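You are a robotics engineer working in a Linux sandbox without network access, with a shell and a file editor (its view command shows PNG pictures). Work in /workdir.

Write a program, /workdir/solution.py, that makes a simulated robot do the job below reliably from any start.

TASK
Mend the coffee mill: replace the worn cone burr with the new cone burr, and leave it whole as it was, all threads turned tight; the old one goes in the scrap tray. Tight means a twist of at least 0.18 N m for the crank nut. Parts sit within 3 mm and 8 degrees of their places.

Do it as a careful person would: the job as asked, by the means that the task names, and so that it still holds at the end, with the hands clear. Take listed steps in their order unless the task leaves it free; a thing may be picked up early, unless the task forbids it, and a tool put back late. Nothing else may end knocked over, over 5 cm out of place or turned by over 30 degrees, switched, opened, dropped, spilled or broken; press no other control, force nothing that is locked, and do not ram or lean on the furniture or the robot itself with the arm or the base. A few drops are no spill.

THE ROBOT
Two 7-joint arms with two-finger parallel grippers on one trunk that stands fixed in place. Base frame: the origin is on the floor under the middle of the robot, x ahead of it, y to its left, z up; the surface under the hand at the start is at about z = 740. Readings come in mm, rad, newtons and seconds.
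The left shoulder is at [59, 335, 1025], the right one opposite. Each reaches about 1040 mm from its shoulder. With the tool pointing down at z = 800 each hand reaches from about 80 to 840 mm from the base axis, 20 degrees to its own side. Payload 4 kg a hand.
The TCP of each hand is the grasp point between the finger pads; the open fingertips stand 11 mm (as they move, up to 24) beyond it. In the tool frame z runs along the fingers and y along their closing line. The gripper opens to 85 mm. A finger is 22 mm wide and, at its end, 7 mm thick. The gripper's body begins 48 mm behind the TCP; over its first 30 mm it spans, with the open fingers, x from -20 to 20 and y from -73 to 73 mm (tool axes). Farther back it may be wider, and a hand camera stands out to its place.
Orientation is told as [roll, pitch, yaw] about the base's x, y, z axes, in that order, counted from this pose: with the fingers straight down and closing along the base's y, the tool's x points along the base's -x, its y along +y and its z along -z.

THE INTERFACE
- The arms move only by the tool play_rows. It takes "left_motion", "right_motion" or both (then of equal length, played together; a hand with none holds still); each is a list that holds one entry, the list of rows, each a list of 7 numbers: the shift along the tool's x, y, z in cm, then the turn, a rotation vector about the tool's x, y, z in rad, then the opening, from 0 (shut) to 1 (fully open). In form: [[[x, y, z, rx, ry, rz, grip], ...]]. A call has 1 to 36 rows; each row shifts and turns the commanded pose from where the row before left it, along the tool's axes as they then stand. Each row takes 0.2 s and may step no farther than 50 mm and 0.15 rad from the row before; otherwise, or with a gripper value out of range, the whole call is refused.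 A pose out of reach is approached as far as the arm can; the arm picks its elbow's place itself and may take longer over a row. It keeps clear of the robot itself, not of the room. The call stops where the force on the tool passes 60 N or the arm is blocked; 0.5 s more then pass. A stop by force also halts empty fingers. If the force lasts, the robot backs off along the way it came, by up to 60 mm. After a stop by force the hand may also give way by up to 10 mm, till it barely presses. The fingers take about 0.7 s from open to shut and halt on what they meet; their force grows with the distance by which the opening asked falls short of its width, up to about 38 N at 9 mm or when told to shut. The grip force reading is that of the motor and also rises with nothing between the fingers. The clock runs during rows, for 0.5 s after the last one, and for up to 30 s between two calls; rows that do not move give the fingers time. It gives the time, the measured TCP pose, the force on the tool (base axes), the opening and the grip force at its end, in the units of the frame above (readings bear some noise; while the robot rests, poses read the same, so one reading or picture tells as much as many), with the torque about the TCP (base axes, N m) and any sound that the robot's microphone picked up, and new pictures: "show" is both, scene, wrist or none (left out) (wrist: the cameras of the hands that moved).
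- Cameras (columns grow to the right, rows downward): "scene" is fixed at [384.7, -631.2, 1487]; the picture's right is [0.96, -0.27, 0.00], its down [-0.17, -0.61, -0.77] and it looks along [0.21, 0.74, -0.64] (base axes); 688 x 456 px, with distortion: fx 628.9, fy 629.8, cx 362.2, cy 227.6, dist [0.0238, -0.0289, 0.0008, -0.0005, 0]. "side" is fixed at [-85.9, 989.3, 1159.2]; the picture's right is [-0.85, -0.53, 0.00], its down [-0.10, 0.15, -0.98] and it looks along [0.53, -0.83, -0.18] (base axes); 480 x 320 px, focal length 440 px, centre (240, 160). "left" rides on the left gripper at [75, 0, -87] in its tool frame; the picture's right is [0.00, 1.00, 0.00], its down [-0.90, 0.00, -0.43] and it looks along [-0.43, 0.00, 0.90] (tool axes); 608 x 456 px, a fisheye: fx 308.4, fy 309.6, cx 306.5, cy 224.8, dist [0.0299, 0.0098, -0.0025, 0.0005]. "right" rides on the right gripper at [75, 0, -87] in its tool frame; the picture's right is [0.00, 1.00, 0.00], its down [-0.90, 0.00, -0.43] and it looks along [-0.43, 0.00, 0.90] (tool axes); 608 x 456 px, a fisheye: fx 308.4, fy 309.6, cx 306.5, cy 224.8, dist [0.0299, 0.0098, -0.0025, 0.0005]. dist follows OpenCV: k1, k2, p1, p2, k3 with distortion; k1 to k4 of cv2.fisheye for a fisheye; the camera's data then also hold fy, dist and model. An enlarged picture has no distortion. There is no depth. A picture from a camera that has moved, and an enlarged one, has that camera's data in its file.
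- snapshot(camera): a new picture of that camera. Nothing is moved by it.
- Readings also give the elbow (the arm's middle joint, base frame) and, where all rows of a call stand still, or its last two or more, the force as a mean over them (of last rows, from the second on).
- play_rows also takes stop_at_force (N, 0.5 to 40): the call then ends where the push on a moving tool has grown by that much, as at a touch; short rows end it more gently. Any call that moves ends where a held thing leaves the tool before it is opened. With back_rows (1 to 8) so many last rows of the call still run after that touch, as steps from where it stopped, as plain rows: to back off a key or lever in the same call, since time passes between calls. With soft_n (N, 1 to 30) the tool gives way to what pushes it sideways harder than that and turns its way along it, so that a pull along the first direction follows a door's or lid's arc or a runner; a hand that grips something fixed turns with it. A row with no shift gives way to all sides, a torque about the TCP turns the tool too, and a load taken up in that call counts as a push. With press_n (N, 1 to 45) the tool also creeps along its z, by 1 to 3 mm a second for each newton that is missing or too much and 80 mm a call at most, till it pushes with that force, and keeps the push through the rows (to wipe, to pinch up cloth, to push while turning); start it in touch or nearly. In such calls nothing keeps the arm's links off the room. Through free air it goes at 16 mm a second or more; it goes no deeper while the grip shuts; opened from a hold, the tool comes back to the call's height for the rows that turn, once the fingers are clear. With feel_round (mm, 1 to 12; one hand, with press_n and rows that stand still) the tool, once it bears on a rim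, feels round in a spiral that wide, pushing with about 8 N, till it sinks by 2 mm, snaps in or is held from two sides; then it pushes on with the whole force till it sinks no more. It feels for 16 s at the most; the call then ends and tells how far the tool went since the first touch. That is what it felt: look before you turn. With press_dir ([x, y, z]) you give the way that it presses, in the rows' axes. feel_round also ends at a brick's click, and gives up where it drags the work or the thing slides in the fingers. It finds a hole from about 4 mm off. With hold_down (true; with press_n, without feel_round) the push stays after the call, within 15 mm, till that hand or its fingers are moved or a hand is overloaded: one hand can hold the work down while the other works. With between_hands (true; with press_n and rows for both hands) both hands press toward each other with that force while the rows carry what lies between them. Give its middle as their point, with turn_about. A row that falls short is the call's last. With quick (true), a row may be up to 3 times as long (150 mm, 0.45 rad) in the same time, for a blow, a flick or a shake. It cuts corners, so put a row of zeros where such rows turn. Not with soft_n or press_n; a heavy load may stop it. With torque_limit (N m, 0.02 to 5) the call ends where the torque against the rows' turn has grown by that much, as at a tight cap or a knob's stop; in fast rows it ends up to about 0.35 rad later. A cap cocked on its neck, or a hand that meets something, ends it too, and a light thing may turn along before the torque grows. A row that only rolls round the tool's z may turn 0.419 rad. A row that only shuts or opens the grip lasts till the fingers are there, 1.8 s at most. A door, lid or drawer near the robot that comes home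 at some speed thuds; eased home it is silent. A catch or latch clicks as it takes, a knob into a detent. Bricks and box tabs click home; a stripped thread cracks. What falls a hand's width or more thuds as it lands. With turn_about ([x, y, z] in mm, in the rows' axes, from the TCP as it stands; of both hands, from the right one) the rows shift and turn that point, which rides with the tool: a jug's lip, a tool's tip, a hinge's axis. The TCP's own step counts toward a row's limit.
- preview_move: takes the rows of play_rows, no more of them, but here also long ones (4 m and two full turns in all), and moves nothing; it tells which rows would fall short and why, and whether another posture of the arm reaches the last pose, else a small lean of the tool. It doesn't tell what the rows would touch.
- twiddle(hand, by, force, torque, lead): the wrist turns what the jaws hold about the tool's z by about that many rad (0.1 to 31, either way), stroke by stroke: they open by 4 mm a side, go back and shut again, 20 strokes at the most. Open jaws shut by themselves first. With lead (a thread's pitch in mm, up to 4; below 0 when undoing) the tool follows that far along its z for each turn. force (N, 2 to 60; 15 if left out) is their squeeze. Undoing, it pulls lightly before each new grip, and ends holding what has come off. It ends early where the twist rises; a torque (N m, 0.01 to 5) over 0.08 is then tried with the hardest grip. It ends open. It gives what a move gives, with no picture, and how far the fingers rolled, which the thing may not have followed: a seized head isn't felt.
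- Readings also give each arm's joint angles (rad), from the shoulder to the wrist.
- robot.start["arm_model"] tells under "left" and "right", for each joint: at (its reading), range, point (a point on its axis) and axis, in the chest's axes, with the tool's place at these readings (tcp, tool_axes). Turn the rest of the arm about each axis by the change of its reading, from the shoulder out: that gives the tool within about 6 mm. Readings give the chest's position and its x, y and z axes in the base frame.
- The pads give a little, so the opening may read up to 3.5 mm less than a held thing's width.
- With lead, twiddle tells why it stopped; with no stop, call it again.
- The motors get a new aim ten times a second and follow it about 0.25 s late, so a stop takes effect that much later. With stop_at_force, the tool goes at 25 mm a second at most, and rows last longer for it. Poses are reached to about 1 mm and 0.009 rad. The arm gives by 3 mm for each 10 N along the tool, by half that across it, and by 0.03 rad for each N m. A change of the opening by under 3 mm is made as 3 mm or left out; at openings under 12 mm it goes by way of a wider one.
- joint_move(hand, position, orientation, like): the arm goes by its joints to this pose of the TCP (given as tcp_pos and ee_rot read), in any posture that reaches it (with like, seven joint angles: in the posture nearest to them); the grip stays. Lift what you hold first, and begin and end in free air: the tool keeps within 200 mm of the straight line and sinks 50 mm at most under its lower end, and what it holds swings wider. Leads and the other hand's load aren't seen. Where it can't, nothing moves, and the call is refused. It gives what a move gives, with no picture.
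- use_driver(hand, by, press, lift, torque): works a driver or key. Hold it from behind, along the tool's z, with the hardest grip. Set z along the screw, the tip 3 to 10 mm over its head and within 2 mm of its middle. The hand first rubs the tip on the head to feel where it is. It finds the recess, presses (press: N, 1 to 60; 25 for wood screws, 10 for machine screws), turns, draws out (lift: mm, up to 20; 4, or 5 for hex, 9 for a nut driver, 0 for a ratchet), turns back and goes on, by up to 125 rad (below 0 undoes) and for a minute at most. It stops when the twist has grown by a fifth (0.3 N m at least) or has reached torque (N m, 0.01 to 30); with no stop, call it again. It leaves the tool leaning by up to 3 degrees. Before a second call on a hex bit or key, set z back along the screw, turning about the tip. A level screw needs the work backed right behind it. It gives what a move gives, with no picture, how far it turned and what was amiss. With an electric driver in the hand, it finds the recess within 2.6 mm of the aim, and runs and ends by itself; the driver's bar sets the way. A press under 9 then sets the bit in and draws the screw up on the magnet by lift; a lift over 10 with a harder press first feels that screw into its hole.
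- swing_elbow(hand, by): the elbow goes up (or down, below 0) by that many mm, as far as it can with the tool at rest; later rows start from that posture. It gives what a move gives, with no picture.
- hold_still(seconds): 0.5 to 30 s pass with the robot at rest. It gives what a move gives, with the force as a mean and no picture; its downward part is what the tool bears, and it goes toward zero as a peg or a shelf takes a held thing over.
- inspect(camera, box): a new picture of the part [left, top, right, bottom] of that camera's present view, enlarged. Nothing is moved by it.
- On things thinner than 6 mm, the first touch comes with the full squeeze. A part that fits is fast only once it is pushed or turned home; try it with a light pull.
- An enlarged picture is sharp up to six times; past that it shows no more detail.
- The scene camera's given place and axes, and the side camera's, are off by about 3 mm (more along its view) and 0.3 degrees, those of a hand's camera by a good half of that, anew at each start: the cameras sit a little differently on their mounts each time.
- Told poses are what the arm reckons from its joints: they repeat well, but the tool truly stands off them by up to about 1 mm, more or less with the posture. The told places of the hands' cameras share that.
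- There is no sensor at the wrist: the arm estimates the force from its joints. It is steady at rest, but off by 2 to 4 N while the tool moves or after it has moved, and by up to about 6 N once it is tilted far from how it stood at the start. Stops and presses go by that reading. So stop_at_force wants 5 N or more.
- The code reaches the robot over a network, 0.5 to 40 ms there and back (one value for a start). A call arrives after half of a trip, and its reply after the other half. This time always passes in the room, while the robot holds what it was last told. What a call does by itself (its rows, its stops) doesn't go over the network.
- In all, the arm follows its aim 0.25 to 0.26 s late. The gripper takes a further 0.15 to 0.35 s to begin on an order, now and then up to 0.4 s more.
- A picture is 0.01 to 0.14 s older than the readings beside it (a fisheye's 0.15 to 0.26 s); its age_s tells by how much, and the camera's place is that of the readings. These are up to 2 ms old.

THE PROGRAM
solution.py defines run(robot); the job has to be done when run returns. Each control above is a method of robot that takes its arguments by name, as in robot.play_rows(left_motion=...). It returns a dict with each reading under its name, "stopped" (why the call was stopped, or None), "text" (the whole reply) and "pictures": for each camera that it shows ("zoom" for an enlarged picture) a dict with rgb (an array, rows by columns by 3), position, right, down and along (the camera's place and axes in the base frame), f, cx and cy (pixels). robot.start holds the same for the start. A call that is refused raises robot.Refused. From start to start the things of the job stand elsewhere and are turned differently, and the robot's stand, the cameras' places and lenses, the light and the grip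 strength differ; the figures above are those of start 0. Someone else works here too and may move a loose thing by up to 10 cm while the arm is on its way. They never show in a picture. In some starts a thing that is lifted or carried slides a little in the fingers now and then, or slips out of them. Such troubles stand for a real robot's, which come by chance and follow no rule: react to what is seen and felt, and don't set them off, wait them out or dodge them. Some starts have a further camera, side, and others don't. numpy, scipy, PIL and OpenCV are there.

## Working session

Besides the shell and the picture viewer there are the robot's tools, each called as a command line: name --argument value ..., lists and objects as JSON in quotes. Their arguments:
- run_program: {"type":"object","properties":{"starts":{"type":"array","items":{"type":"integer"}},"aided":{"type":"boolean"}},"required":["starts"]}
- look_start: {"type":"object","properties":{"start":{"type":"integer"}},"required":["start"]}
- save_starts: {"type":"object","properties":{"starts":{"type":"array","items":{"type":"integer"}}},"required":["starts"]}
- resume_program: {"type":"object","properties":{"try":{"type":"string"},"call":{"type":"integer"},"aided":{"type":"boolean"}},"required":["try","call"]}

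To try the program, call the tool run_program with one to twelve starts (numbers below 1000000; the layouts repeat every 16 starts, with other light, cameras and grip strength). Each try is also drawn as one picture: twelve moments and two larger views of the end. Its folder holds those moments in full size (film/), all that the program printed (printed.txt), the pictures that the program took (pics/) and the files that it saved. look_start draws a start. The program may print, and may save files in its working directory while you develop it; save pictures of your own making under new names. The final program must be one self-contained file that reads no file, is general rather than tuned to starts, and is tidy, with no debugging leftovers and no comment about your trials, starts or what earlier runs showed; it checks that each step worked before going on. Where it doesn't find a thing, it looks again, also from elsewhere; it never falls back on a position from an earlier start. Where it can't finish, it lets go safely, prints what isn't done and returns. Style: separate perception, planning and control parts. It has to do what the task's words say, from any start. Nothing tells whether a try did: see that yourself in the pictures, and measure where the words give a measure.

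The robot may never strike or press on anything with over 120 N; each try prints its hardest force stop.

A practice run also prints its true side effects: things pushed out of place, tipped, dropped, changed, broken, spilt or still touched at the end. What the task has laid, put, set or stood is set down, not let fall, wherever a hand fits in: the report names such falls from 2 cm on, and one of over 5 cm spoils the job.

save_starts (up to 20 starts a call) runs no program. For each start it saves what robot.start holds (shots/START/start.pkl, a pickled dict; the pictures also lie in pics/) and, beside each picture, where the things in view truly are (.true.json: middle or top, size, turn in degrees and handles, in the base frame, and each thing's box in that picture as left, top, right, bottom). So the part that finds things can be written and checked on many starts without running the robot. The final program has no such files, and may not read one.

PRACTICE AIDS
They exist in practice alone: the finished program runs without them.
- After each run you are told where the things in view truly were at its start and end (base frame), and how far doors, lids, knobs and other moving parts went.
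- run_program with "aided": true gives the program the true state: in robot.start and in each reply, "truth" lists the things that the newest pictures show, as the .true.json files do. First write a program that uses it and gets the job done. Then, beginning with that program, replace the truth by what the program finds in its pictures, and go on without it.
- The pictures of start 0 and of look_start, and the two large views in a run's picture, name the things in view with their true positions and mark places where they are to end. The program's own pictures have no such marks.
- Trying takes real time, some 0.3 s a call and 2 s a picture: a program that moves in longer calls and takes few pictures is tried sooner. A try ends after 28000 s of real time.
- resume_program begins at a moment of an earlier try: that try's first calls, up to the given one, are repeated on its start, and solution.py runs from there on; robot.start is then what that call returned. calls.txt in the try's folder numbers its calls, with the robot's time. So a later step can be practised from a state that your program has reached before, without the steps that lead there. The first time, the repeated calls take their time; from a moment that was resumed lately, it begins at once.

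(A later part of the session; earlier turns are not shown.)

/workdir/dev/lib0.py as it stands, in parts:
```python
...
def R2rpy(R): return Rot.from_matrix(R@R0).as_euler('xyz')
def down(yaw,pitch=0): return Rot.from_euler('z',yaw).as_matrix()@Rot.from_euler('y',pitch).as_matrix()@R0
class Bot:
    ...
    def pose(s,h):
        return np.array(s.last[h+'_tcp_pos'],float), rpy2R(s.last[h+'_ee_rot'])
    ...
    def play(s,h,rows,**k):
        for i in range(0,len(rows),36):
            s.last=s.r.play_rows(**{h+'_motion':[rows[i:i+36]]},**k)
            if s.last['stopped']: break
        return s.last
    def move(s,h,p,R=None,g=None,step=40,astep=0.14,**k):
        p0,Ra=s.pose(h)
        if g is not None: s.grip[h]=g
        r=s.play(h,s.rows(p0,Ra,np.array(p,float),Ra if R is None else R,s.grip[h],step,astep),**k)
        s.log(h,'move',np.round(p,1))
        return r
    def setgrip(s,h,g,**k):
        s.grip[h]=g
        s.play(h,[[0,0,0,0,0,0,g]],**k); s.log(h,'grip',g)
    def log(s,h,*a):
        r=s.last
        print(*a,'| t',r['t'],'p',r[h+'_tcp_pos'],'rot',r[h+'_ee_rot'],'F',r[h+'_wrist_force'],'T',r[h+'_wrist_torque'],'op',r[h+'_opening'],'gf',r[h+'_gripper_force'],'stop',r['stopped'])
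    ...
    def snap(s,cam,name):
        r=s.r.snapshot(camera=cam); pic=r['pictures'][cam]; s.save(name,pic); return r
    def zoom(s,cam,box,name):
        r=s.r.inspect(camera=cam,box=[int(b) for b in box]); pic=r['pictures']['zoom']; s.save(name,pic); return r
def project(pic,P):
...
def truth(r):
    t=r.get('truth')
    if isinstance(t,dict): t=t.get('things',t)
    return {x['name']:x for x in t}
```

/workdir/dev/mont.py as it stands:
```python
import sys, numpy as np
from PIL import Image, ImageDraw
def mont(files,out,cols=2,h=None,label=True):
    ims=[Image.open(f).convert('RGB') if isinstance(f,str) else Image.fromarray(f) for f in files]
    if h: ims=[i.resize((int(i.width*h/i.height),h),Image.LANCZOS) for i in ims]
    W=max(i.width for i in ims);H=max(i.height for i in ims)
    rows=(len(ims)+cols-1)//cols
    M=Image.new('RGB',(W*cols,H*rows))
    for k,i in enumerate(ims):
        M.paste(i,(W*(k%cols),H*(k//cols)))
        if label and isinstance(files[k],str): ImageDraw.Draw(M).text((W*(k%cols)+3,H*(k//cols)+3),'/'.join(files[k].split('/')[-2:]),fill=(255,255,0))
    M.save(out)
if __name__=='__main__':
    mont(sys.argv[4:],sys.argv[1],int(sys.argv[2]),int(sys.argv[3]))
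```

run_program --starts '[0]' --aided true

```text
start 0: the program ran to its end; ended at 125 s after 18 calls; force stops 0; side effects: none; picture: runs/003_start0/film.png
truly, at the start (base frame, mm): coffee mill middle [678.0, 29.0, 822.0], turned -72.0 degrees; cone burr middle [634.0, -106.0, 760.0], turned 164.0 degrees; ring burr middle [678.0, 29.0, 820.0], turned -72.0 degrees; mill hopper middle [678.0, 29.0, 855.0], turned -72.0 degrees; mill crank middle [691.0, -11.0, 903.0], turned -72.0 degrees; crank nut middle [678.0, 29.0, 903.0], turned -72.0 degrees; worn cone burr middle [678.0, 29.0, 826.0], turned -72.0 degrees; scrap tray top [516.0, 54.0, 744.0], turned -90.0 degrees; valve needle middle [611.0, 231.0, 798.0], turned -90.0 degrees; tower shelf middle [421.0, 324.0, 760.0], turned -90.0 degrees; upper post middle [611.0, 278.0, 811.0], turned -90.0 degrees; piston seal middle [531.0, -221.0, 744.0], turned -90.0 degrees; dome nut middle [341.0, 284.0, 749.0], turned -90.0 degrees; tower shelf middle [511.0, 324.0, 760.0], turned -90.0 degrees; upper post middle [611.0, 324.0, 811.0], turned -90.0 degrees; shelf rest middle [466.0, 324.0, 747.0], turned -90.0 degrees
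truly, at the end (base frame, mm): coffee mill middle [678.0, 29.0, 822.0], turned -72.0 degrees; cone burr middle [634.0, -106.0, 760.0], turned 164.0 degrees; ring burr middle [678.0, 29.0, 820.0], turned -72.0 degrees; mill hopper middle [678.0, 29.0, 855.0], turned -72.0 degrees; mill crank middle [691.0, -13.0, 898.0], turned -72.0 degrees; crank nut middle [678.0, 29.0, 907.0], turned -72.0 degrees; worn cone burr middle [678.0, 29.0, 826.0], turned -72.0 degrees; scrap tray top [516.0, 54.0, 744.0], turned -90.0 degrees; valve needle middle [611.0, 231.0, 798.0], turned -90.0 degrees; scrap tray middle [516.0, 54.0, 750.0], turned -90.0 degrees; mill leaflet middle [892.0, -66.0, 873.0], turned -90.0 degrees; upper post middle [611.0, 278.0, 811.0], turned -90.0 degrees; piston middle [716.0, -221.0, 804.0], turned -90.0 degrees; spacer ring middle [621.0, -221.0, 744.0], turned -90.0 degrees; piston seal middle [531.0, -221.0, 744.0], turned -90.0 degrees; upper post middle [611.0, 324.0, 811.0], turned -90.0 degrees
] 164.0 0 [740.0, 780.0]
t: 86.0
left_tcp_pos: [678.1, 28.1, 922.7]
left_ee_rot: [0.002, 0.005, -1.555]
left_wrist_force: [0.7, 0.3, -0.9]
left_mean force: [0.86, 0.18, -0.87]
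left_wrist_torque: [-0.17, 0.14, -0.01]
left_opening: 38.4
left_gripper_force: 0.0
left_joint angles: [0.494, 1.093, 0.201, 0.436, -0.173, 1.621, -1.997]
left_elbow: [392.2, 158.1, 1217.1]
right_tcp_pos: [430.0, -250.0, 1050.2]
right_ee_rot: [0.0, 0.001, -0.002]
right_wrist_force: [-1.6, -2.4, 0.4]
right_mean force: [-1.8, -2.22, 0.52]
right_wrist_torque: [0.32, -0.17, 0.01]
right_opening: 85.1
right_gripper_force: 0.1
right_joint angles: [-0.393, 0.255, -0.768, 1.628, 0.182, 1.332, 2.738]
right_elbow: [152.2, -375.9, 1433.0]
chest position: [-0.1, 0.1, 1024.7]
chest axes: [[1.0, 0.0, 0.0], [0.0, 1.0, 0.0], [0.0, 0.0, 1.0]]
fingers rolled: -6.301
strokes: 3
    coffee mill [678.0, 29.0, 822.0] -72.0 0 [740.0, 904.0]
    crank nut [678.0, 29.0, 906.0] -73.0 0 [896.0, 915.0]
    mill crank [692.0, -13.0, 899.0] -71.0 7 [873.0, 924.0]
    mill hopper [678.0, 29.0, 855.0] -72.0 0 [826.0, 884.0]
    ring burr [678.0, 29.0, 820.0] -72.0 0 [806.0, 834.0]
    worn cone burr [678.0, 29.0, 826.0] -72.0 0 [806.0, 846.0]
    cone burr [634.0, -106.0, 760.0] 164.0 0 [740.0, 780.0]
t: 124.3
left_tcp_pos: [678.3, 28.4, 924.3]
left_ee_rot: [-0.007, 0.005, -1.536]
left_wrist_force: [2.3, -0.4, -0.7]
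left_mean force: [2.3, -0.47, -0.7]
left_wrist_torque: [-0.05, 0.32, 0.02]
left_opening: 38.4
left_gripper_force: 0.1
left_joint angles: [0.487, 1.108, 0.197, 0.396, -0.175, 1.653, -2.016]
left_elbow: [396.0, 157.9, 1212.1]
right_tcp_pos: [430.0, -250.0, 1050.2]
right_ee_rot: [0.0, 0.001, -0.002]
right_wrist_force: [-0.8, -2.2, 1.3]
right_mean force: [-0.81, -2.29, 1.26]
right_wrist_torque: [0.32, -0.07, -0.02]
right_opening: 85.1
right_gripper_force: 0.0
right_joint angles: [-0.393, 0.255, -0.768, 1.628, 0.182, 1.332, 2.738]
right_elbow: [152.2, -375.9, 1433.0]
chest position: [-0.1, 0.1, 1024.7]
chest axes: [[1.0, 0.0, 0.0], [0.0, 1.0, 0.0], [0.0, 0.0, 1.0]]
fingers rolled: -6.301
strokes: 3
    coffee mill [678.0, 29.0, 822.0] -72.0 0 [740.0, 904.0]
    crank nut [678.0, 29.0, 907.0] -72.0 0 [898.0, 917.0]
    mill crank [691.0, -13.0, 898.0] -72.0 9 [871.0, 925.0]
    mill hopper [678.0, 29.0, 855.0] -72.0 0 [826.0, 884.0]
    ring burr [678.0, 29.0, 820.0] -72.0 0 [806.0, 834.0]
    worn cone burr [678.0, 29.0, 826.0] -72.0 0 [806.0, 846.0]
    cone burr [634.0, -106.0, 760.0] 164.0 0 [740.0, 780.0]
```

```bash
cd /workdir/runs/003_start0; grep -v -E "^(right_|chest|left_elbow)" printed.txt | head -40 | cut -c1-220; python3 ../../dev/mont.py /workdir/dev/m1.png 3 456 a.png b.png c2.png az.png bz.png c2z.png
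```

```text
move [ 430 -250 1050] | t 1.1 p [429.6, -250.4, 1050.2] rot [0.002, 0.001, -0.002] F [-1.2, -0.3, -0.5] T [0.01, 0.0, -0.02] op 85.1 gf 0.0 stop None
move [ 560.   29. 1000.] | t 4.1 p [559.8, 28.0, 999.5] rot [-0.002, -0.005, 1.571] F [1.4, -0.4, -0.6] T [-0.04, 0.22, -0.11] op 47.4 gf 0.0 stop None
move [678.  29. 960.] | t 5.5 p [677.7, 30.1, 960.7] rot [0.002, 0.007, 1.569] F [1.4, -1.0, 0.4] T [0.13, 0.26, -0.06] op 47.4 gf 0.0 stop None
move [678.  29. 920.] | t 8.0 p [678.6, 29.0, 919.2] rot [0.002, 0.005, 1.569] F [1.0, -1.8, -0.4] T [0.25, 0.24, 0.01] op 47.4 gf 0.1 stop None
[0.401, 1.103, -0.246, 0.442, 0.215, 1.607, 1.066]
grip 0.0 | t 10.1 p [678.1, 28.9, 920.4] rot [0.002, 0.005, 1.569] F [1.3, -2.3, -0.7] T [0.29, 0.36, 0.02] op 25.3 gf 37.5 stop None
    coffee mill [678.0, 29.0, 822.0] -72.0 0 [740.0, 904.0]
    crank nut [678.0, 29.0, 903.0] -72.0 0 [894.0, 913.0]
    mill crank [691.0, -11.0, 903.0] -72.0 0 [884.0, 922.0]
    mill hopper [678.0, 29.0, 855.0] -72.0 0 [826.0, 884.0]
    ring burr [678.0, 29.0, 820.0] -72.0 0 [806.0, 834.0]
    worn cone burr [678.0, 29.0, 826.0] -72.0 0 [806.0, 846.0]
    cone burr [634.0, -106.0, 760.0] 164.0 0 [740.0, 780.0]
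t: 46.7
left_tcp_pos: [678.0, 28.5, 921.4]
left_ee_rot: [0.004, -0.002, -1.578]
left_wrist_force: [1.1, -0.1, -1.0]
left_mean force: [1.06, -0.06, -1.02]
left_wrist_torque: [-0.09, 0.33, 0.04]
left_opening: 38.4
left_gripper_force: 0.1
left_joint angles: [0.489, 1.084, 0.182, 0.459, -0.161, 1.602, -1.972]
fingers rolled: -6.301
strokes: 4
    coffee mill [678.0, 29.0, 822.0] -72.0 0 [740.0, 904.0]
    crank nut [678.0, 29.0, 905.0] -74.0 0 [895.0, 914.0]
    mill crank [692.0, -12.0, 901.0] -71.0 4 [878.0, 923.0]
    mill hopper [678.0, 29.0, 855.0] -72.0 0 [826.0, 884.0]
    ring burr [678.0, 29.0, 820.0] -72.0 0 [806.0, 834.0]
    worn cone burr [678.0, 29.0, 826.0] -72.0 0 [806.0, 846.0]
    cone burr [634.0, -106.0, 760.0] 164.0 0 [740.0, 780.0]
t: 86.0
left_tcp_pos: [678.1, 28.1, 922.7]
left_ee_rot: [0.002, 0.005, -1.555]
left_wrist_force: [0.7, 0.3, -0.9]
left_mean force: [0.86, 0.18, -0.87]
left_wrist_torque: [-0.17, 0.14, -0.01]
left_opening: 38.4
left_gripper_force: 0.0
left_joint angles: [0.494, 1.093, 0.201, 0.436, -0.173, 1.621, -1.997]
```

View /workdir/dev/m1.png

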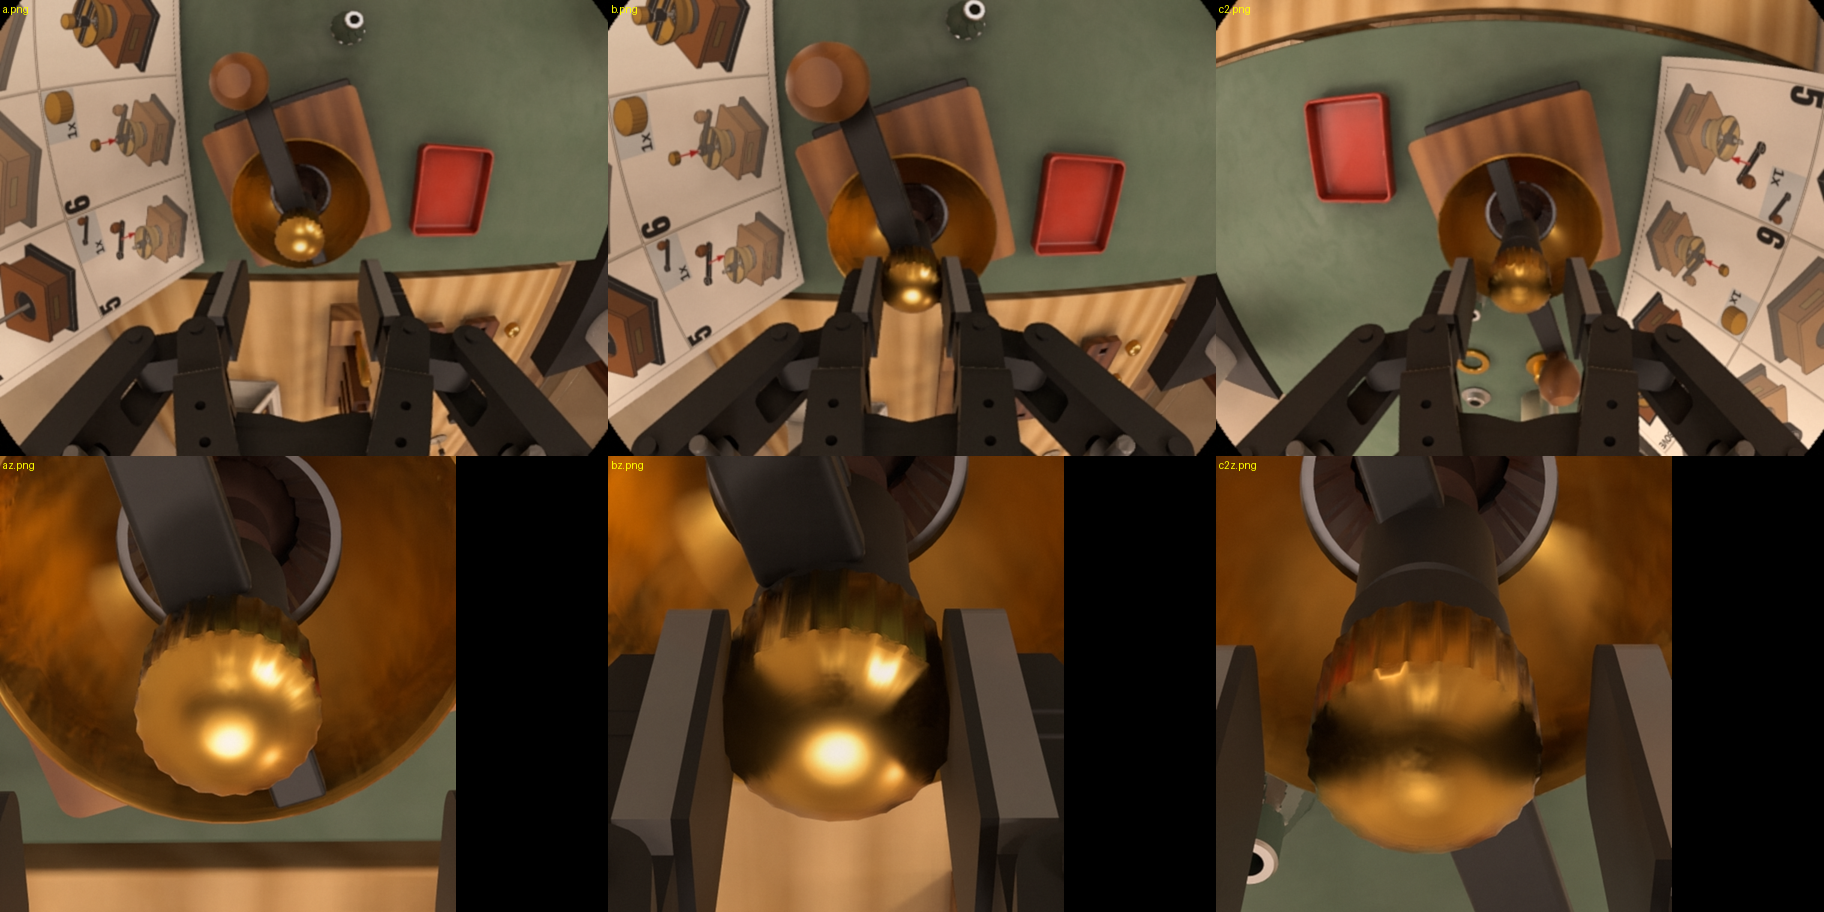

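```bash
cd /workdir; cat >> dev/lib0.py <<'E'
def look(b,h,P,name,w=60):
    r=b.snap(h,name)
    uv=project(r['pictures'][h],P)[0]
    b.zoom(h,[uv[0]-w,uv[1]-w,uv[0]+w,uv[1]+w],name+'z')
    return r
def zoomat(b,cam,P,name,w=40):
    pic=b.r.snapshot(camera=cam)['pictures'][cam]
    uv=project(pic,P)[0]
    return b.zoom(cam,[uv[0]-w,uv[1]-w,uv[0]+w,uv[1]+w],name)
def show(r,names=('coffee mill','crank nut','mill crank','mill hopper','ring burr','worn cone burr','cone burr')):
    T=truth(r)
    print('   ','; '.join(f"{n} {T[n].get('centre')} y{T[n]['yaw']} t{T[n].get('tilt')} {T[n].get('foot_top_z')}" for n in names if n in T))
def extra(r):
    return ' / '.join(l for l in r['text'].split('\n') if not l.startswith(('left_','right_','chest','t:')))
E
cat > dev/e3.py <<'E'
def run(robot):
    b=Bot(robot)
    m=np.array([678,29.])
    h='left'
    for k in range(3):
        b.last=robot.twiddle(hand=h,by=-12.6,force=30,lead=-1.25)
        b.log(h,'tw',extra(b.last))
        r=look(b,h,[m[0],m[1],900],f'c{k}'); show(r)
        if b.last[h+'_opening']<28: break
    b.grip[h]=0
    zoomat(b,'scene',[*m,890],'s0')
    p,R=b.pose(h)
    b.move(h,p+[0,0,15],step=5)
    zoomat(b,'scene',[*m,890],'s1')
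    b.move(h,[560,29,960])
    b.move(h,[540,29,960],down(0))
    r=look(b,h,[m[0],m[1],900],f'd'); show(r)
    b.move(h,[400,100,900],down(0))
    b.move(h,[400,100,775],down(0))
    b.move(h,[400,100,755],down(0),step=5,stop_at_force=6)
    b.setgrip(h,0.6)
    b.move(h,[400,100,960],down(0))
    b.move(h,[m[0]-40,m[1],950],down(0,-0.3))
    r=look(b,h,[m[0],m[1],900],f'e'); show(r)
E
cat dev/lib0.py dev/e3.py > solution.py; tail -3 runs/003_start0/calls.txt
```

```text
16 124.3 s twiddle
17 124.4 s snapshot
18 124.5 s inspect
```

resume_program --try "runs/003_start0" --call 16 --aided true

```text
start 0: the program ran to its end; ended at 248 s after 23 calls; force stops 0; side effects: none; picture: runs/004_start0/film.png
truly, at the start (base frame, mm): coffee mill middle [678.0, 29.0, 822.0], turned -72.0 degrees; cone burr middle [634.0, -106.0, 760.0], turned 164.0 degrees; ring burr middle [678.0, 29.0, 820.0], turned -72.0 degrees; mill hopper middle [678.0, 29.0, 855.0], turned -72.0 degrees; mill crank middle [691.0, -11.0, 903.0], turned -72.0 degrees; crank nut middle [678.0, 29.0, 903.0], turned -72.0 degrees; worn cone burr middle [678.0, 29.0, 826.0], turned -72.0 degrees; scrap tray top [516.0, 54.0, 744.0], turned -90.0 degrees; valve needle middle [611.0, 231.0, 798.0], turned -90.0 degrees; tower shelf middle [421.0, 324.0, 760.0], turned -90.0 degrees; upper post middle [611.0, 278.0, 811.0], turned -90.0 degrees; piston seal middle [531.0, -221.0, 744.0], turned -90.0 degrees; dome nut middle [341.0, 284.0, 749.0], turned -90.0 degrees; tower shelf middle [511.0, 324.0, 760.0], turned -90.0 degrees; upper post middle [611.0, 324.0, 811.0], turned -90.0 degrees; shelf rest middle [466.0, 324.0, 747.0], turned -90.0 degrees
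truly, at the end (base frame, mm): coffee mill middle [678.0, 29.0, 822.0], turned -72.0 degrees; cone burr middle [634.0, -106.0, 760.0], turned 164.0 degrees; ring burr middle [678.0, 29.0, 820.0], turned -72.0 degrees; mill hopper middle [678.0, 29.0, 855.0], turned -72.0 degrees; mill crank middle [691.0, -13.0, 898.0], turned -72.0 degrees; crank nut middle [400.0, 100.0, 749.0], turned 15.0 degrees; worn cone burr middle [678.0, 29.0, 826.0], turned -72.0 degrees; scrap tray top [516.0, 54.0, 744.0], turned -90.0 degrees; scrap tray middle [516.0, 54.0, 750.0], turned -90.0 degrees; valve needle middle [611.0, 231.0, 798.0], turned -90.0 degrees; upper post middle [611.0, 278.0, 811.0], turned -90.0 degrees; mill leaflet middle [892.0, -66.0, 873.0], turned -90.0 degrees; piston middle [716.0, -221.0, 804.0], turned -90.0 degrees; piston seal middle [531.0, -221.0, 744.0], turned -90.0 degrees; spacer ring middle [621.0, -221.0, 744.0], turned -90.0 degrees; piston seal middle [531.0, -306.0, 744.0], turned -90.0 degrees
per [678.0, 29.0, 855.0] y-72.0 t0 [826.0, 884.0]; ring burr [678.0, 29.0, 820.0] y-72.0 t0 [806.0, 834.0]; worn cone burr [678.0, 29.0, 826.0] y-72.0 t0 [806.0, 846.0]; cone burr [634.0, -106.0, 760.0] y164.0 t0 [740.0, 780.0]
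move [678.   29.6 948.7] | t 234.9 p [677.9, 29.5, 948.6] rot [-0.011, -0.005, -0.799] F [1.3, -0.2, -2.4] T [-0.05, 0.28, -0.16] op 25.3 gf 37.6 stop None
move [560  29 960] | t 236.5 p [559.7, 29.5, 960.8] rot [-0.007, -0.007, -0.799] F [0.8, 1.0, 0.0] T [-0.18, 0.19, -0.1] op 25.3 gf 37.3 stop None
move [540  29 960] | t 238.5 p [539.7, 27.7, 959.5] rot [0.0, 0.005, 0.002] F [1.0, -0.7, 0.3] T [0.03, 0.09, -0.08] op 25.3 gf 37.9 stop None
    coffee mill [678.0, 29.0, 822.0] y-72.0 t0 [740.0, 904.0]; crank nut [540.0, 28.0, 941.0] y15.0 t1 [932.0, 951.0]; mill crank [691.0, -13.0, 898.0] y-72.0 t9 [871.0, 925.0]; mill hopper [678.0, 29.0, 855.0] y-72.0 t0 [826.0, 884.0]; ring burr [678.0, 29.0, 820.0] y-72.0 t0 [806.0, 834.0]; worn cone burr [678.0, 29.0, 826.0] y-72.0 t0 [806.0, 846.0]; cone burr [634.0, -106.0, 760.0] y164.0 t0 [740.0, 780.0]
move [400 100 900] | t 240.4 p [400.0, 100.9, 900.2] rot [0.0, -0.002, 0.0] F [2.5, -0.6, -0.4] T [0.1, 0.35, -0.09] op 25.3 gf 37.8 stop None
move [400 100 775] | t 241.9 p [400.4, 100.0, 774.3] rot [0.0, 0.002, 0.0] F [1.6, -0.7, -1.3] T [0.21, 0.3, -0.02] op 25.3 gf 38.0 stop None
move [400 100 755] | t 243.1 p [400.3, 99.6, 767.8] rot [0.0, 0.002, 0.0] F [1.0, 0.3, 0.6] T [0.03, 0.23, 0.07] op 25.3 gf 37.8 stop stopped in row 3 (left hand): the force on the tool changed by as much as was asked; the commanded pose now lies on the row's line, as far along as the tool got
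grip 0.6 | t 244.2 p [400.3, 99.6, 767.7] rot [0.0, 0.002, 0.0] F [1.3, 0.1, 0.3] T [0.02, 0.24, 0.06] op 51.5 gf 0.1 stop None
move [400 100 960] | t 245.7 p [400.0, 100.2, 960.2] rot [0.0, -0.002, 0.0] F [1.0, -0.6, -0.1] T [0.07, 0.27, 0.02] op 51.5 gf 0.1 stop None
move [638.  29. 950.] | t 247.7 p [637.8, 28.7, 949.0] rot [0.003, -0.295, 0.002] F [2.0, 2.0, 0.4] T [-0.3, 0.53, -0.23] op 51.5 gf 0.1 stop None
    coffee mill [678.0, 29.0, 822.0] y-72.0 t0 [740.0, 904.0]; crank nut [400.0, 100.0, 749.0] y15.0 t0 [740.0, 759.0]; mill crank [691.0, -13.0, 898.0] y-72.0 t9 [871.0, 925.0]; mill hopper [678.0, 29.0, 855.0] y-72.0 t0 [826.0, 884.0]; ring burr [678.0, 29.0, 820.0] y-72.0 t0 [806.0, 834.0]; worn cone burr [678.0, 29.0, 826.0] y-72.0 t0 [806.0, 846.0]; cone burr [634.0, -106.0, 760.0] y164.0 t0 [740.0, 780.0]
```

```bash
cd /workdir/runs/004_start0; head -7 printed.txt | cut -c1-260; cat calls.txt | tr '\n' ';'; python3 ../../dev/mont.py /workdir/dev/m1.png 3 456 s0.png s1.png dz.png d.png e.png ez.png
```

```text
tw fingers rolled: -12.601 / strokes: 5 | t 195.5 p [678.3, 28.4, 927.0] rot [-0.01, -0.004, -1.499] F [2.3, -0.1, -0.6] T [-0.07, 0.39, -0.07] op 38.4 gf 0.0 stop None
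    coffee mill [678.0, 29.0, 822.0] y-72.0 t0 [740.0, 904.0]; crank nut [678.0, 29.0, 910.0] y-71.0 t0 [900.0, 919.0]; mill crank [691.0, -13.0, 898.0] y-72.0 t9 [871.0, 925.0]; mill hopper [678.0, 29.0, 855.0] y-72.0 t0 [826.0, 884.0]; ring burr [678.0, 29.0
tw fingers rolled: -6.981 / strokes: 3 / stopped: it has come off its thread and is still held | t 232.9 p [678.0, 29.6, 933.7] rot [-0.011, -0.005, -0.799] F [2.1, -0.2, -2.7] T [-0.09, 0.45, 0.06] op 25.3 gf 37.4 stop it has come off its thread and is still 
    coffee mill [678.0, 29.0, 822.0] y-72.0 t0 [740.0, 904.0]; crank nut [678.0, 29.0, 916.0] y-31.0 t0 [906.0, 925.0]; mill crank [691.0, -13.0, 898.0] y-72.0 t9 [871.0, 925.0]; mill hopper [678.0, 29.0, 855.0] y-72.0 t0 [826.0, 884.0]; ring burr [678.0, 29.0
move [678.   29.6 948.7] | t 234.9 p [677.9, 29.5, 948.6] rot [-0.011, -0.005, -0.799] F [1.3, -0.2, -2.4] T [-0.05, 0.28, -0.16] op 25.3 gf 37.6 stop None
move [560  29 960] | t 236.5 p [559.7, 29.5, 960.8] rot [-0.007, -0.007, -0.799] F [0.8, 1.0, 0.0] T [-0.18, 0.19, -0.1] op 25.3 gf 37.3 stop None
move [540  29 960] | t 238.5 p [539.7, 27.7, 959.5] rot [0.0, 0.005, 0.002] F [1.0, -0.7, 0.3] T [0.03, 0.09, -0.08] op 25.3 gf 37.9 stop None
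1 1.1 s play_rows;2 4.1 s play_rows;3 5.5 s play_rows;4 5.6 s snapshot;5 5.7 s inspect;6 8.0 s play_rows;7 10.1 s play_rows;8 10.1 s snapshot;9 10.2 s inspect;10 46.7 s twiddle;11 46.7 s snapshot;12 46.9 s inspect;13 86.0 s twiddle;14 86.0 s snapshot;15 86.1 s inspect;16 124.3 s twiddle;17 195.5 s twiddle;18 195.6 s snapshot;19 195.7 s inspect;20 232.9 s twiddle;21 233.0 s snapshot;22 233.1 s inspect;23 233.4 s snapshot;24 233.4 s inspect;25 234.9 s play_rows;26 234.9 s snapshot;27 234.9 s inspect;28 236.5 s play_rows;29 238.5 s play_rows;30 238.5 s snapshot;31 238.7 s inspect;32 240.4 s play_rows;33 241.9 s play_rows;34 243.1 s play_rows;35 244.2 s play_rows;36 245.7 s play_rows;37 247.7 s play_rows;38 247.7 s snapshot;39 247.8 s inspect;
```

View /workdir/dev/m1.png

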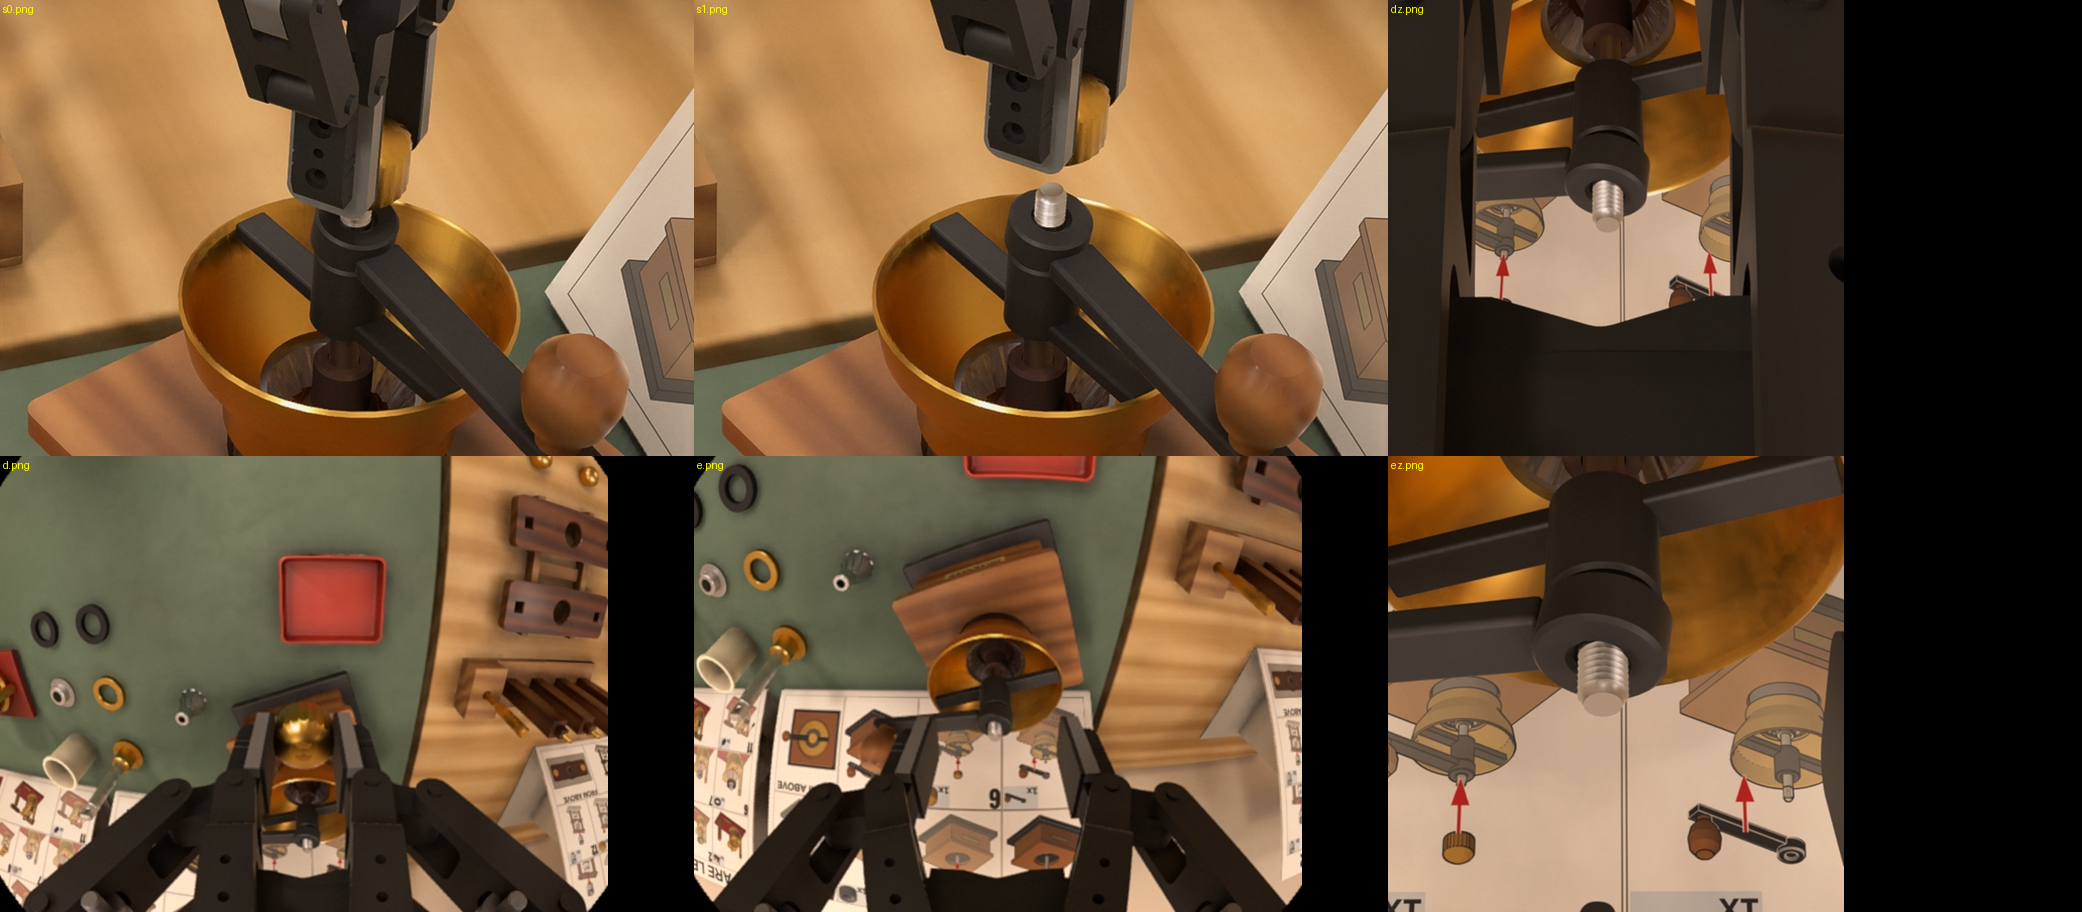

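```bash
cd /workdir; cat > dev/e4.py <<'E'
def run(robot):
    b=Bot(robot); h='left'
    b.move(h,[600,29,980],down(np.pi/2,-0.3))
    def L(tag):
        r=b.last; print(tag,r['t'],r[h+'_tcp_pos'],r[h+'_ee_rot'],r[h+'_wrist_force'],r[h+'_joint angles'][-1])
    from scipy.spatial.transform import Rotation as Ro
    R=Ro.from_euler('y',-0.62).as_matrix()@down(np.pi)
    b.move(h,[640,29,980],R); L('start')
    def row(d,n=1,z=0):
        v=R.T@np.array(d,float)/10/n
        b.play(h,[[*v,0,0,0,0.6]]*n+[[0,0,0,0,0,0,0.6]]*z); L(str(d))
    row([0,0,0]); row([0,0,0],z=5)
    for i in range(4): row([0.3,0,0])
    for i in range(4): row([-0.3,0,0])
    for i in range(3): row([0,0.5,0])
    for i in range(3): row([0,-0.5,0])
    row([0,0,-20],4); row([0,0,-20],4);row([0,0,40],4);row([0,0,-20],4)
    row([0,30,0],2);row([0,-30,0],2);row([30,0,0],2);row([-30,0,0],2)
    b.last=robot.hold_still(seconds=2); L('hold')
E
cat dev/lib0.py dev/e4.py > solution.py
```

```text
(no output)
```

resume_program --try "runs/004_start0" --call 37 --aided true

```text
start 0: the program ran to its end; ended at 274 s after 27 calls; force stops 0; side effects: none; picture: runs/005_start0/film.png
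truly, at the start (base frame, mm): coffee mill middle [678.0, 29.0, 822.0], turned -72.0 degrees; cone burr middle [634.0, -106.0, 760.0], turned 164.0 degrees; ring burr middle [678.0, 29.0, 820.0], turned -72.0 degrees; mill hopper middle [678.0, 29.0, 855.0], turned -72.0 degrees; mill crank middle [691.0, -11.0, 903.0], turned -72.0 degrees; crank nut middle [678.0, 29.0, 903.0], turned -72.0 degrees; worn cone burr middle [678.0, 29.0, 826.0], turned -72.0 degrees; scrap tray top [516.0, 54.0, 744.0], turned -90.0 degrees; valve needle middle [611.0, 231.0, 798.0], turned -90.0 degrees; tower shelf middle [421.0, 324.0, 760.0], turned -90.0 degrees; upper post middle [611.0, 278.0, 811.0], turned -90.0 degrees; piston seal middle [531.0, -221.0, 744.0], turned -90.0 degrees; dome nut middle [341.0, 284.0, 749.0], turned -90.0 degrees; tower shelf middle [511.0, 324.0, 760.0], turned -90.0 degrees; upper post middle [611.0, 324.0, 811.0], turned -90.0 degrees; shelf rest middle [466.0, 324.0, 747.0], turned -90.0 degrees
truly, at the end (base frame, mm): coffee mill middle [678.0, 29.0, 822.0], turned -72.0 degrees; cone burr middle [634.0, -106.0, 760.0], turned 164.0 degrees; ring burr middle [678.0, 29.0, 820.0], turned -72.0 degrees; mill hopper middle [678.0, 29.0, 855.0], turned -72.0 degrees; mill crank middle [691.0, -13.0, 898.0], turned -72.0 degrees; crank nut middle [400.0, 100.0, 749.0], turned 15.0 degrees; worn cone burr middle [678.0, 29.0, 826.0], turned -72.0 degrees; scrap tray top [516.0, 54.0, 744.0], turned -90.0 degrees; valve needle middle [611.0, 231.0, 798.0], turned -90.0 degrees; scrap tray middle [516.0, 54.0, 750.0], turned -90.0 degrees; upper post middle [611.0, 278.0, 811.0], turned -90.0 degrees; mill leaflet middle [892.0, -66.0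, 873.0], turned -90.0 degrees; upper post middle [611.0, 324.0, 811.0], turned -90.0 degrees; peg board middle [611.0, 324.0, 757.0], turned -90.0 degrees; piston seal middle [531.0, -221.0, 744.0], turned -90.0 degrees; piston seal middle [531.0, -306.0, 744.0], turned -90.0 degrees
move [600  29 980] | t 248.8 p [634.5, 28.2, 951.6] rot [0.002, -0.302, 0.084] F [0.6, 0.2, -0.1] T [-0.07, 0.22, -0.11] op 51.5 gf 0.1 stop None
move [640  29 980] | t 249.5 p [634.5, 28.3, 951.7] rot [0.0, -0.3, 0.084] F [0.6, 0.2, 0.1] T [-0.07, 0.23, -0.12] op 51.5 gf 0.0 stop None
start 249.5 [634.5, 28.3, 951.7] [0.0, -0.3, 0.084] [0.6, 0.2, 0.1] -3.06
[0, 0, 0] 250.2 [634.5, 28.3, 951.7] [0.0, -0.3, 0.084] [0.7, 0.2, 0.0] -3.06
[0, 0, 0] 252.0 [634.5, 28.3, 951.7] [0.0, -0.3, 0.084] [0.6, 0.1, 0.0] -3.06
[0.3, 0, 0] 252.7 [634.4, 28.2, 951.5] [0.0, -0.3, 0.085] [0.8, -0.1, 0.6] -3.06
[0.3, 0, 0] 253.4 [634.4, 27.9, 951.6] [0.0, -0.3, 0.084] [0.8, 0.0, 0.4] -3.061
[0.3, 0, 0] 254.1 [634.5, 27.9, 950.4] [0.0, -0.3, 0.084] [1.2, 0.4, 0.6] -3.06
[0.3, 0, 0] 254.9 [634.5, 27.9, 950.4] [0.0, -0.3, 0.084] [1.2, 0.3, 0.6] -3.06
[-0.3, 0, 0] 255.6 [634.5, 27.9, 950.4] [0.0, -0.3, 0.084] [1.1, 0.3, 0.7] -3.06
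[-0.3, 0, 0] 256.3 [634.3, 27.9, 951.5] [0.0, -0.3, 0.084] [0.7, 0.3, 0.1] -3.061
[-0.3, 0, 0] 257.0 [634.3, 27.9, 951.5] [0.0, -0.3, 0.084] [0.6, 0.3, 0.2] -3.061
[-0.3, 0, 0] 257.8 [634.3, 27.8, 951.4] [0.0, -0.3, 0.084] [0.6, 0.3, 0.2] -3.061
[0, 0.5, 0] 258.5 [634.3, 27.9, 951.4] [0.0, -0.3, 0.084] [0.6, 0.3, 0.2] -3.061
[0, 0.5, 0] 259.2 [634.2, 27.1, 951.7] [0.0, -0.3, 0.084] [1.0, 0.3, 0.3] -3.063
[0, 0.5, 0] 260.7 [635.2, 26.4, 951.3] [0.0, -0.3, 0.084] [1.6, -0.9, -0.3] -3.067
[0, -0.5, 0] 261.4 [635.3, 27.5, 951.6] [0.0, -0.3, 0.084] [1.4, -0.3, -0.7] -3.063
[0, -0.5, 0] 262.9 [634.4, 27.9, 951.7] [0.0, -0.3, 0.084] [1.2, 0.4, -0.2] -3.061
[0, -0.5, 0] 263.6 [634.5, 27.9, 951.5] [0.0, -0.3, 0.084] [1.2, 0.5, -0.3] -3.061
[0, 0, -20] 264.5 [638.8, 27.3, 947.2] [0.0, -0.3, 0.077] [1.4, 0.6, 0.6] -3.058
[0, 0, -20] 265.5 [643.9, 27.5, 941.5] [0.002, -0.3, 0.075] [2.1, 0.9, 1.6] -3.063
[0, 0, 40] 266.8 [612.4, 23.8, 966.2] [0.0, -0.302, 0.075] [2.2, -0.3, -1.2] -3.037
[0, 0, -20] 268.1 [628.4, 25.4, 953.3] [0.002, -0.3, 0.075] [1.0, -0.2, -0.2] -3.051
[0, 30, 0] 268.8 [627.4, 16.7, 952.5] [0.009, -0.302, 0.06] [2.2, -1.1, -1.5] -3.06
[0, -30, 0] 269.8 [625.4, 46.4, 952.5] [0.004, -0.302, 0.059] [1.0, -1.2, -0.8] -2.967
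[30, 0, 0] 270.7 [607.7, 45.4, 928.8] [0.007, -0.304, 0.059] [1.9, -0.6, -1.9] -2.93
[-30, 0, 0] 271.6 [625.8, 47.1, 952.7] [0.007, -0.3, 0.059] [0.7, 0.0, -1.2] -2.969
hold 274.1 [625.6, 47.2, 952.4] [0.007, -0.302, 0.059] [0.4, -0.1, -1.1] -2.967
```

```bash
cd /workdir; cat runs/005_start0/printed.txt | cut -c1-200
```

```text
move [600  29 980] | t 248.8 p [634.5, 28.2, 951.6] rot [0.002, -0.302, 0.084] F [0.6, 0.2, -0.1] T [-0.07, 0.22, -0.11] op 51.5 gf 0.1 stop None
move [640  29 980] | t 249.5 p [634.5, 28.3, 951.7] rot [0.0, -0.3, 0.084] F [0.6, 0.2, 0.1] T [-0.07, 0.23, -0.12] op 51.5 gf 0.0 stop None
start 249.5 [634.5, 28.3, 951.7] [0.0, -0.3, 0.084] [0.6, 0.2, 0.1] -3.06
[0, 0, 0] 250.2 [634.5, 28.3, 951.7] [0.0, -0.3, 0.084] [0.7, 0.2, 0.0] -3.06
[0, 0, 0] 252.0 [634.5, 28.3, 951.7] [0.0, -0.3, 0.084] [0.6, 0.1, 0.0] -3.06
[0.3, 0, 0] 252.7 [634.4, 28.2, 951.5] [0.0, -0.3, 0.085] [0.8, -0.1, 0.6] -3.06
[0.3, 0, 0] 253.4 [634.4, 27.9, 951.6] [0.0, -0.3, 0.084] [0.8, 0.0, 0.4] -3.061
[0.3, 0, 0] 254.1 [634.5, 27.9, 950.4] [0.0, -0.3, 0.084] [1.2, 0.4, 0.6] -3.06
[0.3, 0, 0] 254.9 [634.5, 27.9, 950.4] [0.0, -0.3, 0.084] [1.2, 0.3, 0.6] -3.06
[-0.3, 0, 0] 255.6 [634.5, 27.9, 950.4] [0.0, -0.3, 0.084] [1.1, 0.3, 0.7] -3.06
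[-0.3, 0, 0] 256.3 [634.3, 27.9, 951.5] [0.0, -0.3, 0.084] [0.7, 0.3, 0.1] -3.061
[-0.3, 0, 0] 257.0 [634.3, 27.9, 951.5] [0.0, -0.3, 0.084] [0.6, 0.3, 0.2] -3.061
[-0.3, 0, 0] 257.8 [634.3, 27.8, 951.4] [0.0, -0.3, 0.084] [0.6, 0.3, 0.2] -3.061
[0, 0.5, 0] 258.5 [634.3, 27.9, 951.4] [0.0, -0.3, 0.084] [0.6, 0.3, 0.2] -3.061
[0, 0.5, 0] 259.2 [634.2, 27.1, 951.7] [0.0, -0.3, 0.084] [1.0, 0.3, 0.3] -3.063
[0, 0.5, 0] 260.7 [635.2, 26.4, 951.3] [0.0, -0.3, 0.084] [1.6, -0.9, -0.3] -3.067
[0, -0.5, 0] 261.4 [635.3, 27.5, 951.6] [0.0, -0.3, 0.084] [1.4, -0.3, -0.7] -3.063
[0, -0.5, 0] 262.9 [634.4, 27.9, 951.7] [0.0, -0.3, 0.084] [1.2, 0.4, -0.2] -3.061
[0, -0.5, 0] 263.6 [634.5, 27.9, 951.5] [0.0, -0.3, 0.084] [1.2, 0.5, -0.3] -3.061
[0, 0, -20] 264.5 [638.8, 27.3, 947.2] [0.0, -0.3, 0.077] [1.4, 0.6, 0.6] -3.058
[0, 0, -20] 265.5 [643.9, 27.5, 941.5] [0.002, -0.3, 0.075] [2.1, 0.9, 1.6] -3.063
[0, 0, 40] 266.8 [612.4, 23.8, 966.2] [0.0, -0.302, 0.075] [2.2, -0.3, -1.2] -3.037
[0, 0, -20] 268.1 [628.4, 25.4, 953.3] [0.002, -0.3, 0.075] [1.0, -0.2, -0.2] -3.051
[0, 30, 0] 268.8 [627.4, 16.7, 952.5] [0.009, -0.302, 0.06] [2.2, -1.1, -1.5] -3.06
[0, -30, 0] 269.8 [625.4, 46.4, 952.5] [0.004, -0.302, 0.059] [1.0, -1.2, -0.8] -2.967
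[30, 0, 0] 270.7 [607.7, 45.4, 928.8] [0.007, -0.304, 0.059] [1.9, -0.6, -1.9] -2.93
[-30, 0, 0] 271.6 [625.8, 47.1, 952.7] [0.007, -0.3, 0.059] [0.7, 0.0, -1.2] -2.969
hold 274.1 [625.6, 47.2, 952.4] [0.007, -0.302, 0.059] [0.4, -0.1, -1.1] -2.967
```

```bash
cd /workdir; cat >> dev/lib0.py <<'E'
def lean(az,tilt):
    """fingers point toward azimuth az, tilted; camera on top (far side)"""
    return Rot.from_euler('z',az).as_matrix()@Rot.from_euler('y',-tilt).as_matrix()@down(np.pi)
E
cat > dev/e4.py <<'E'
def run(robot):
    b=Bot(robot); h='left'
    def L(tag):
        r=b.last; print(tag,r['t'],r[h+'_tcp_pos'],r[h+'_ee_rot'],r[h+'_wrist_force'],r[h+'_joint angles'][-1])
    b.move(h,[520,100,1000],down(0))
    b.move(h,[520,100,1000],down(-np.pi/2))
    R=lean(-0.45,0.62)
    b.move(h,[640,29,980],R); L('start'); print(b.last['left_joint angles'],R2rpy(R))
    def row(d,n=1,z=0):
        v=R.T@np.array(d,float)/10/n
        b.play(h,[[*v,0,0,0,0.6]]*n+[[0,0,0,0,0,0,0.6]]*z); L(str(d))
    row([0,0,0]); row([0,0,0],z=5)
    for i in range(5): row([0.3,0,0])
    for i in range(5): row([-0.3,0,0])
    for i in range(3): row([0,0.5,0])
    for i in range(3): row([0,-0.5,0])
    row([0,0,-20],4); row([0,0,-20],4);row([0,0,40],4);row([0,0,-20],4)
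    row([0,30,0],2);row([0,-30,0],2);row([30,0,0],2);row([-30,0,0],2)
    for i in range(10): row([0,0,-2])
    b.last=robot.hold_still(seconds=2); L('hold')
    r=robot.preview_move(left_motion=[[[0,0,10,0,0,0,0.6],[0,0,30,0,0,0,0.6]]]); print(r)
E
cat dev/lib0.py dev/e4.py > solution.py
```

```text
(no output)
```

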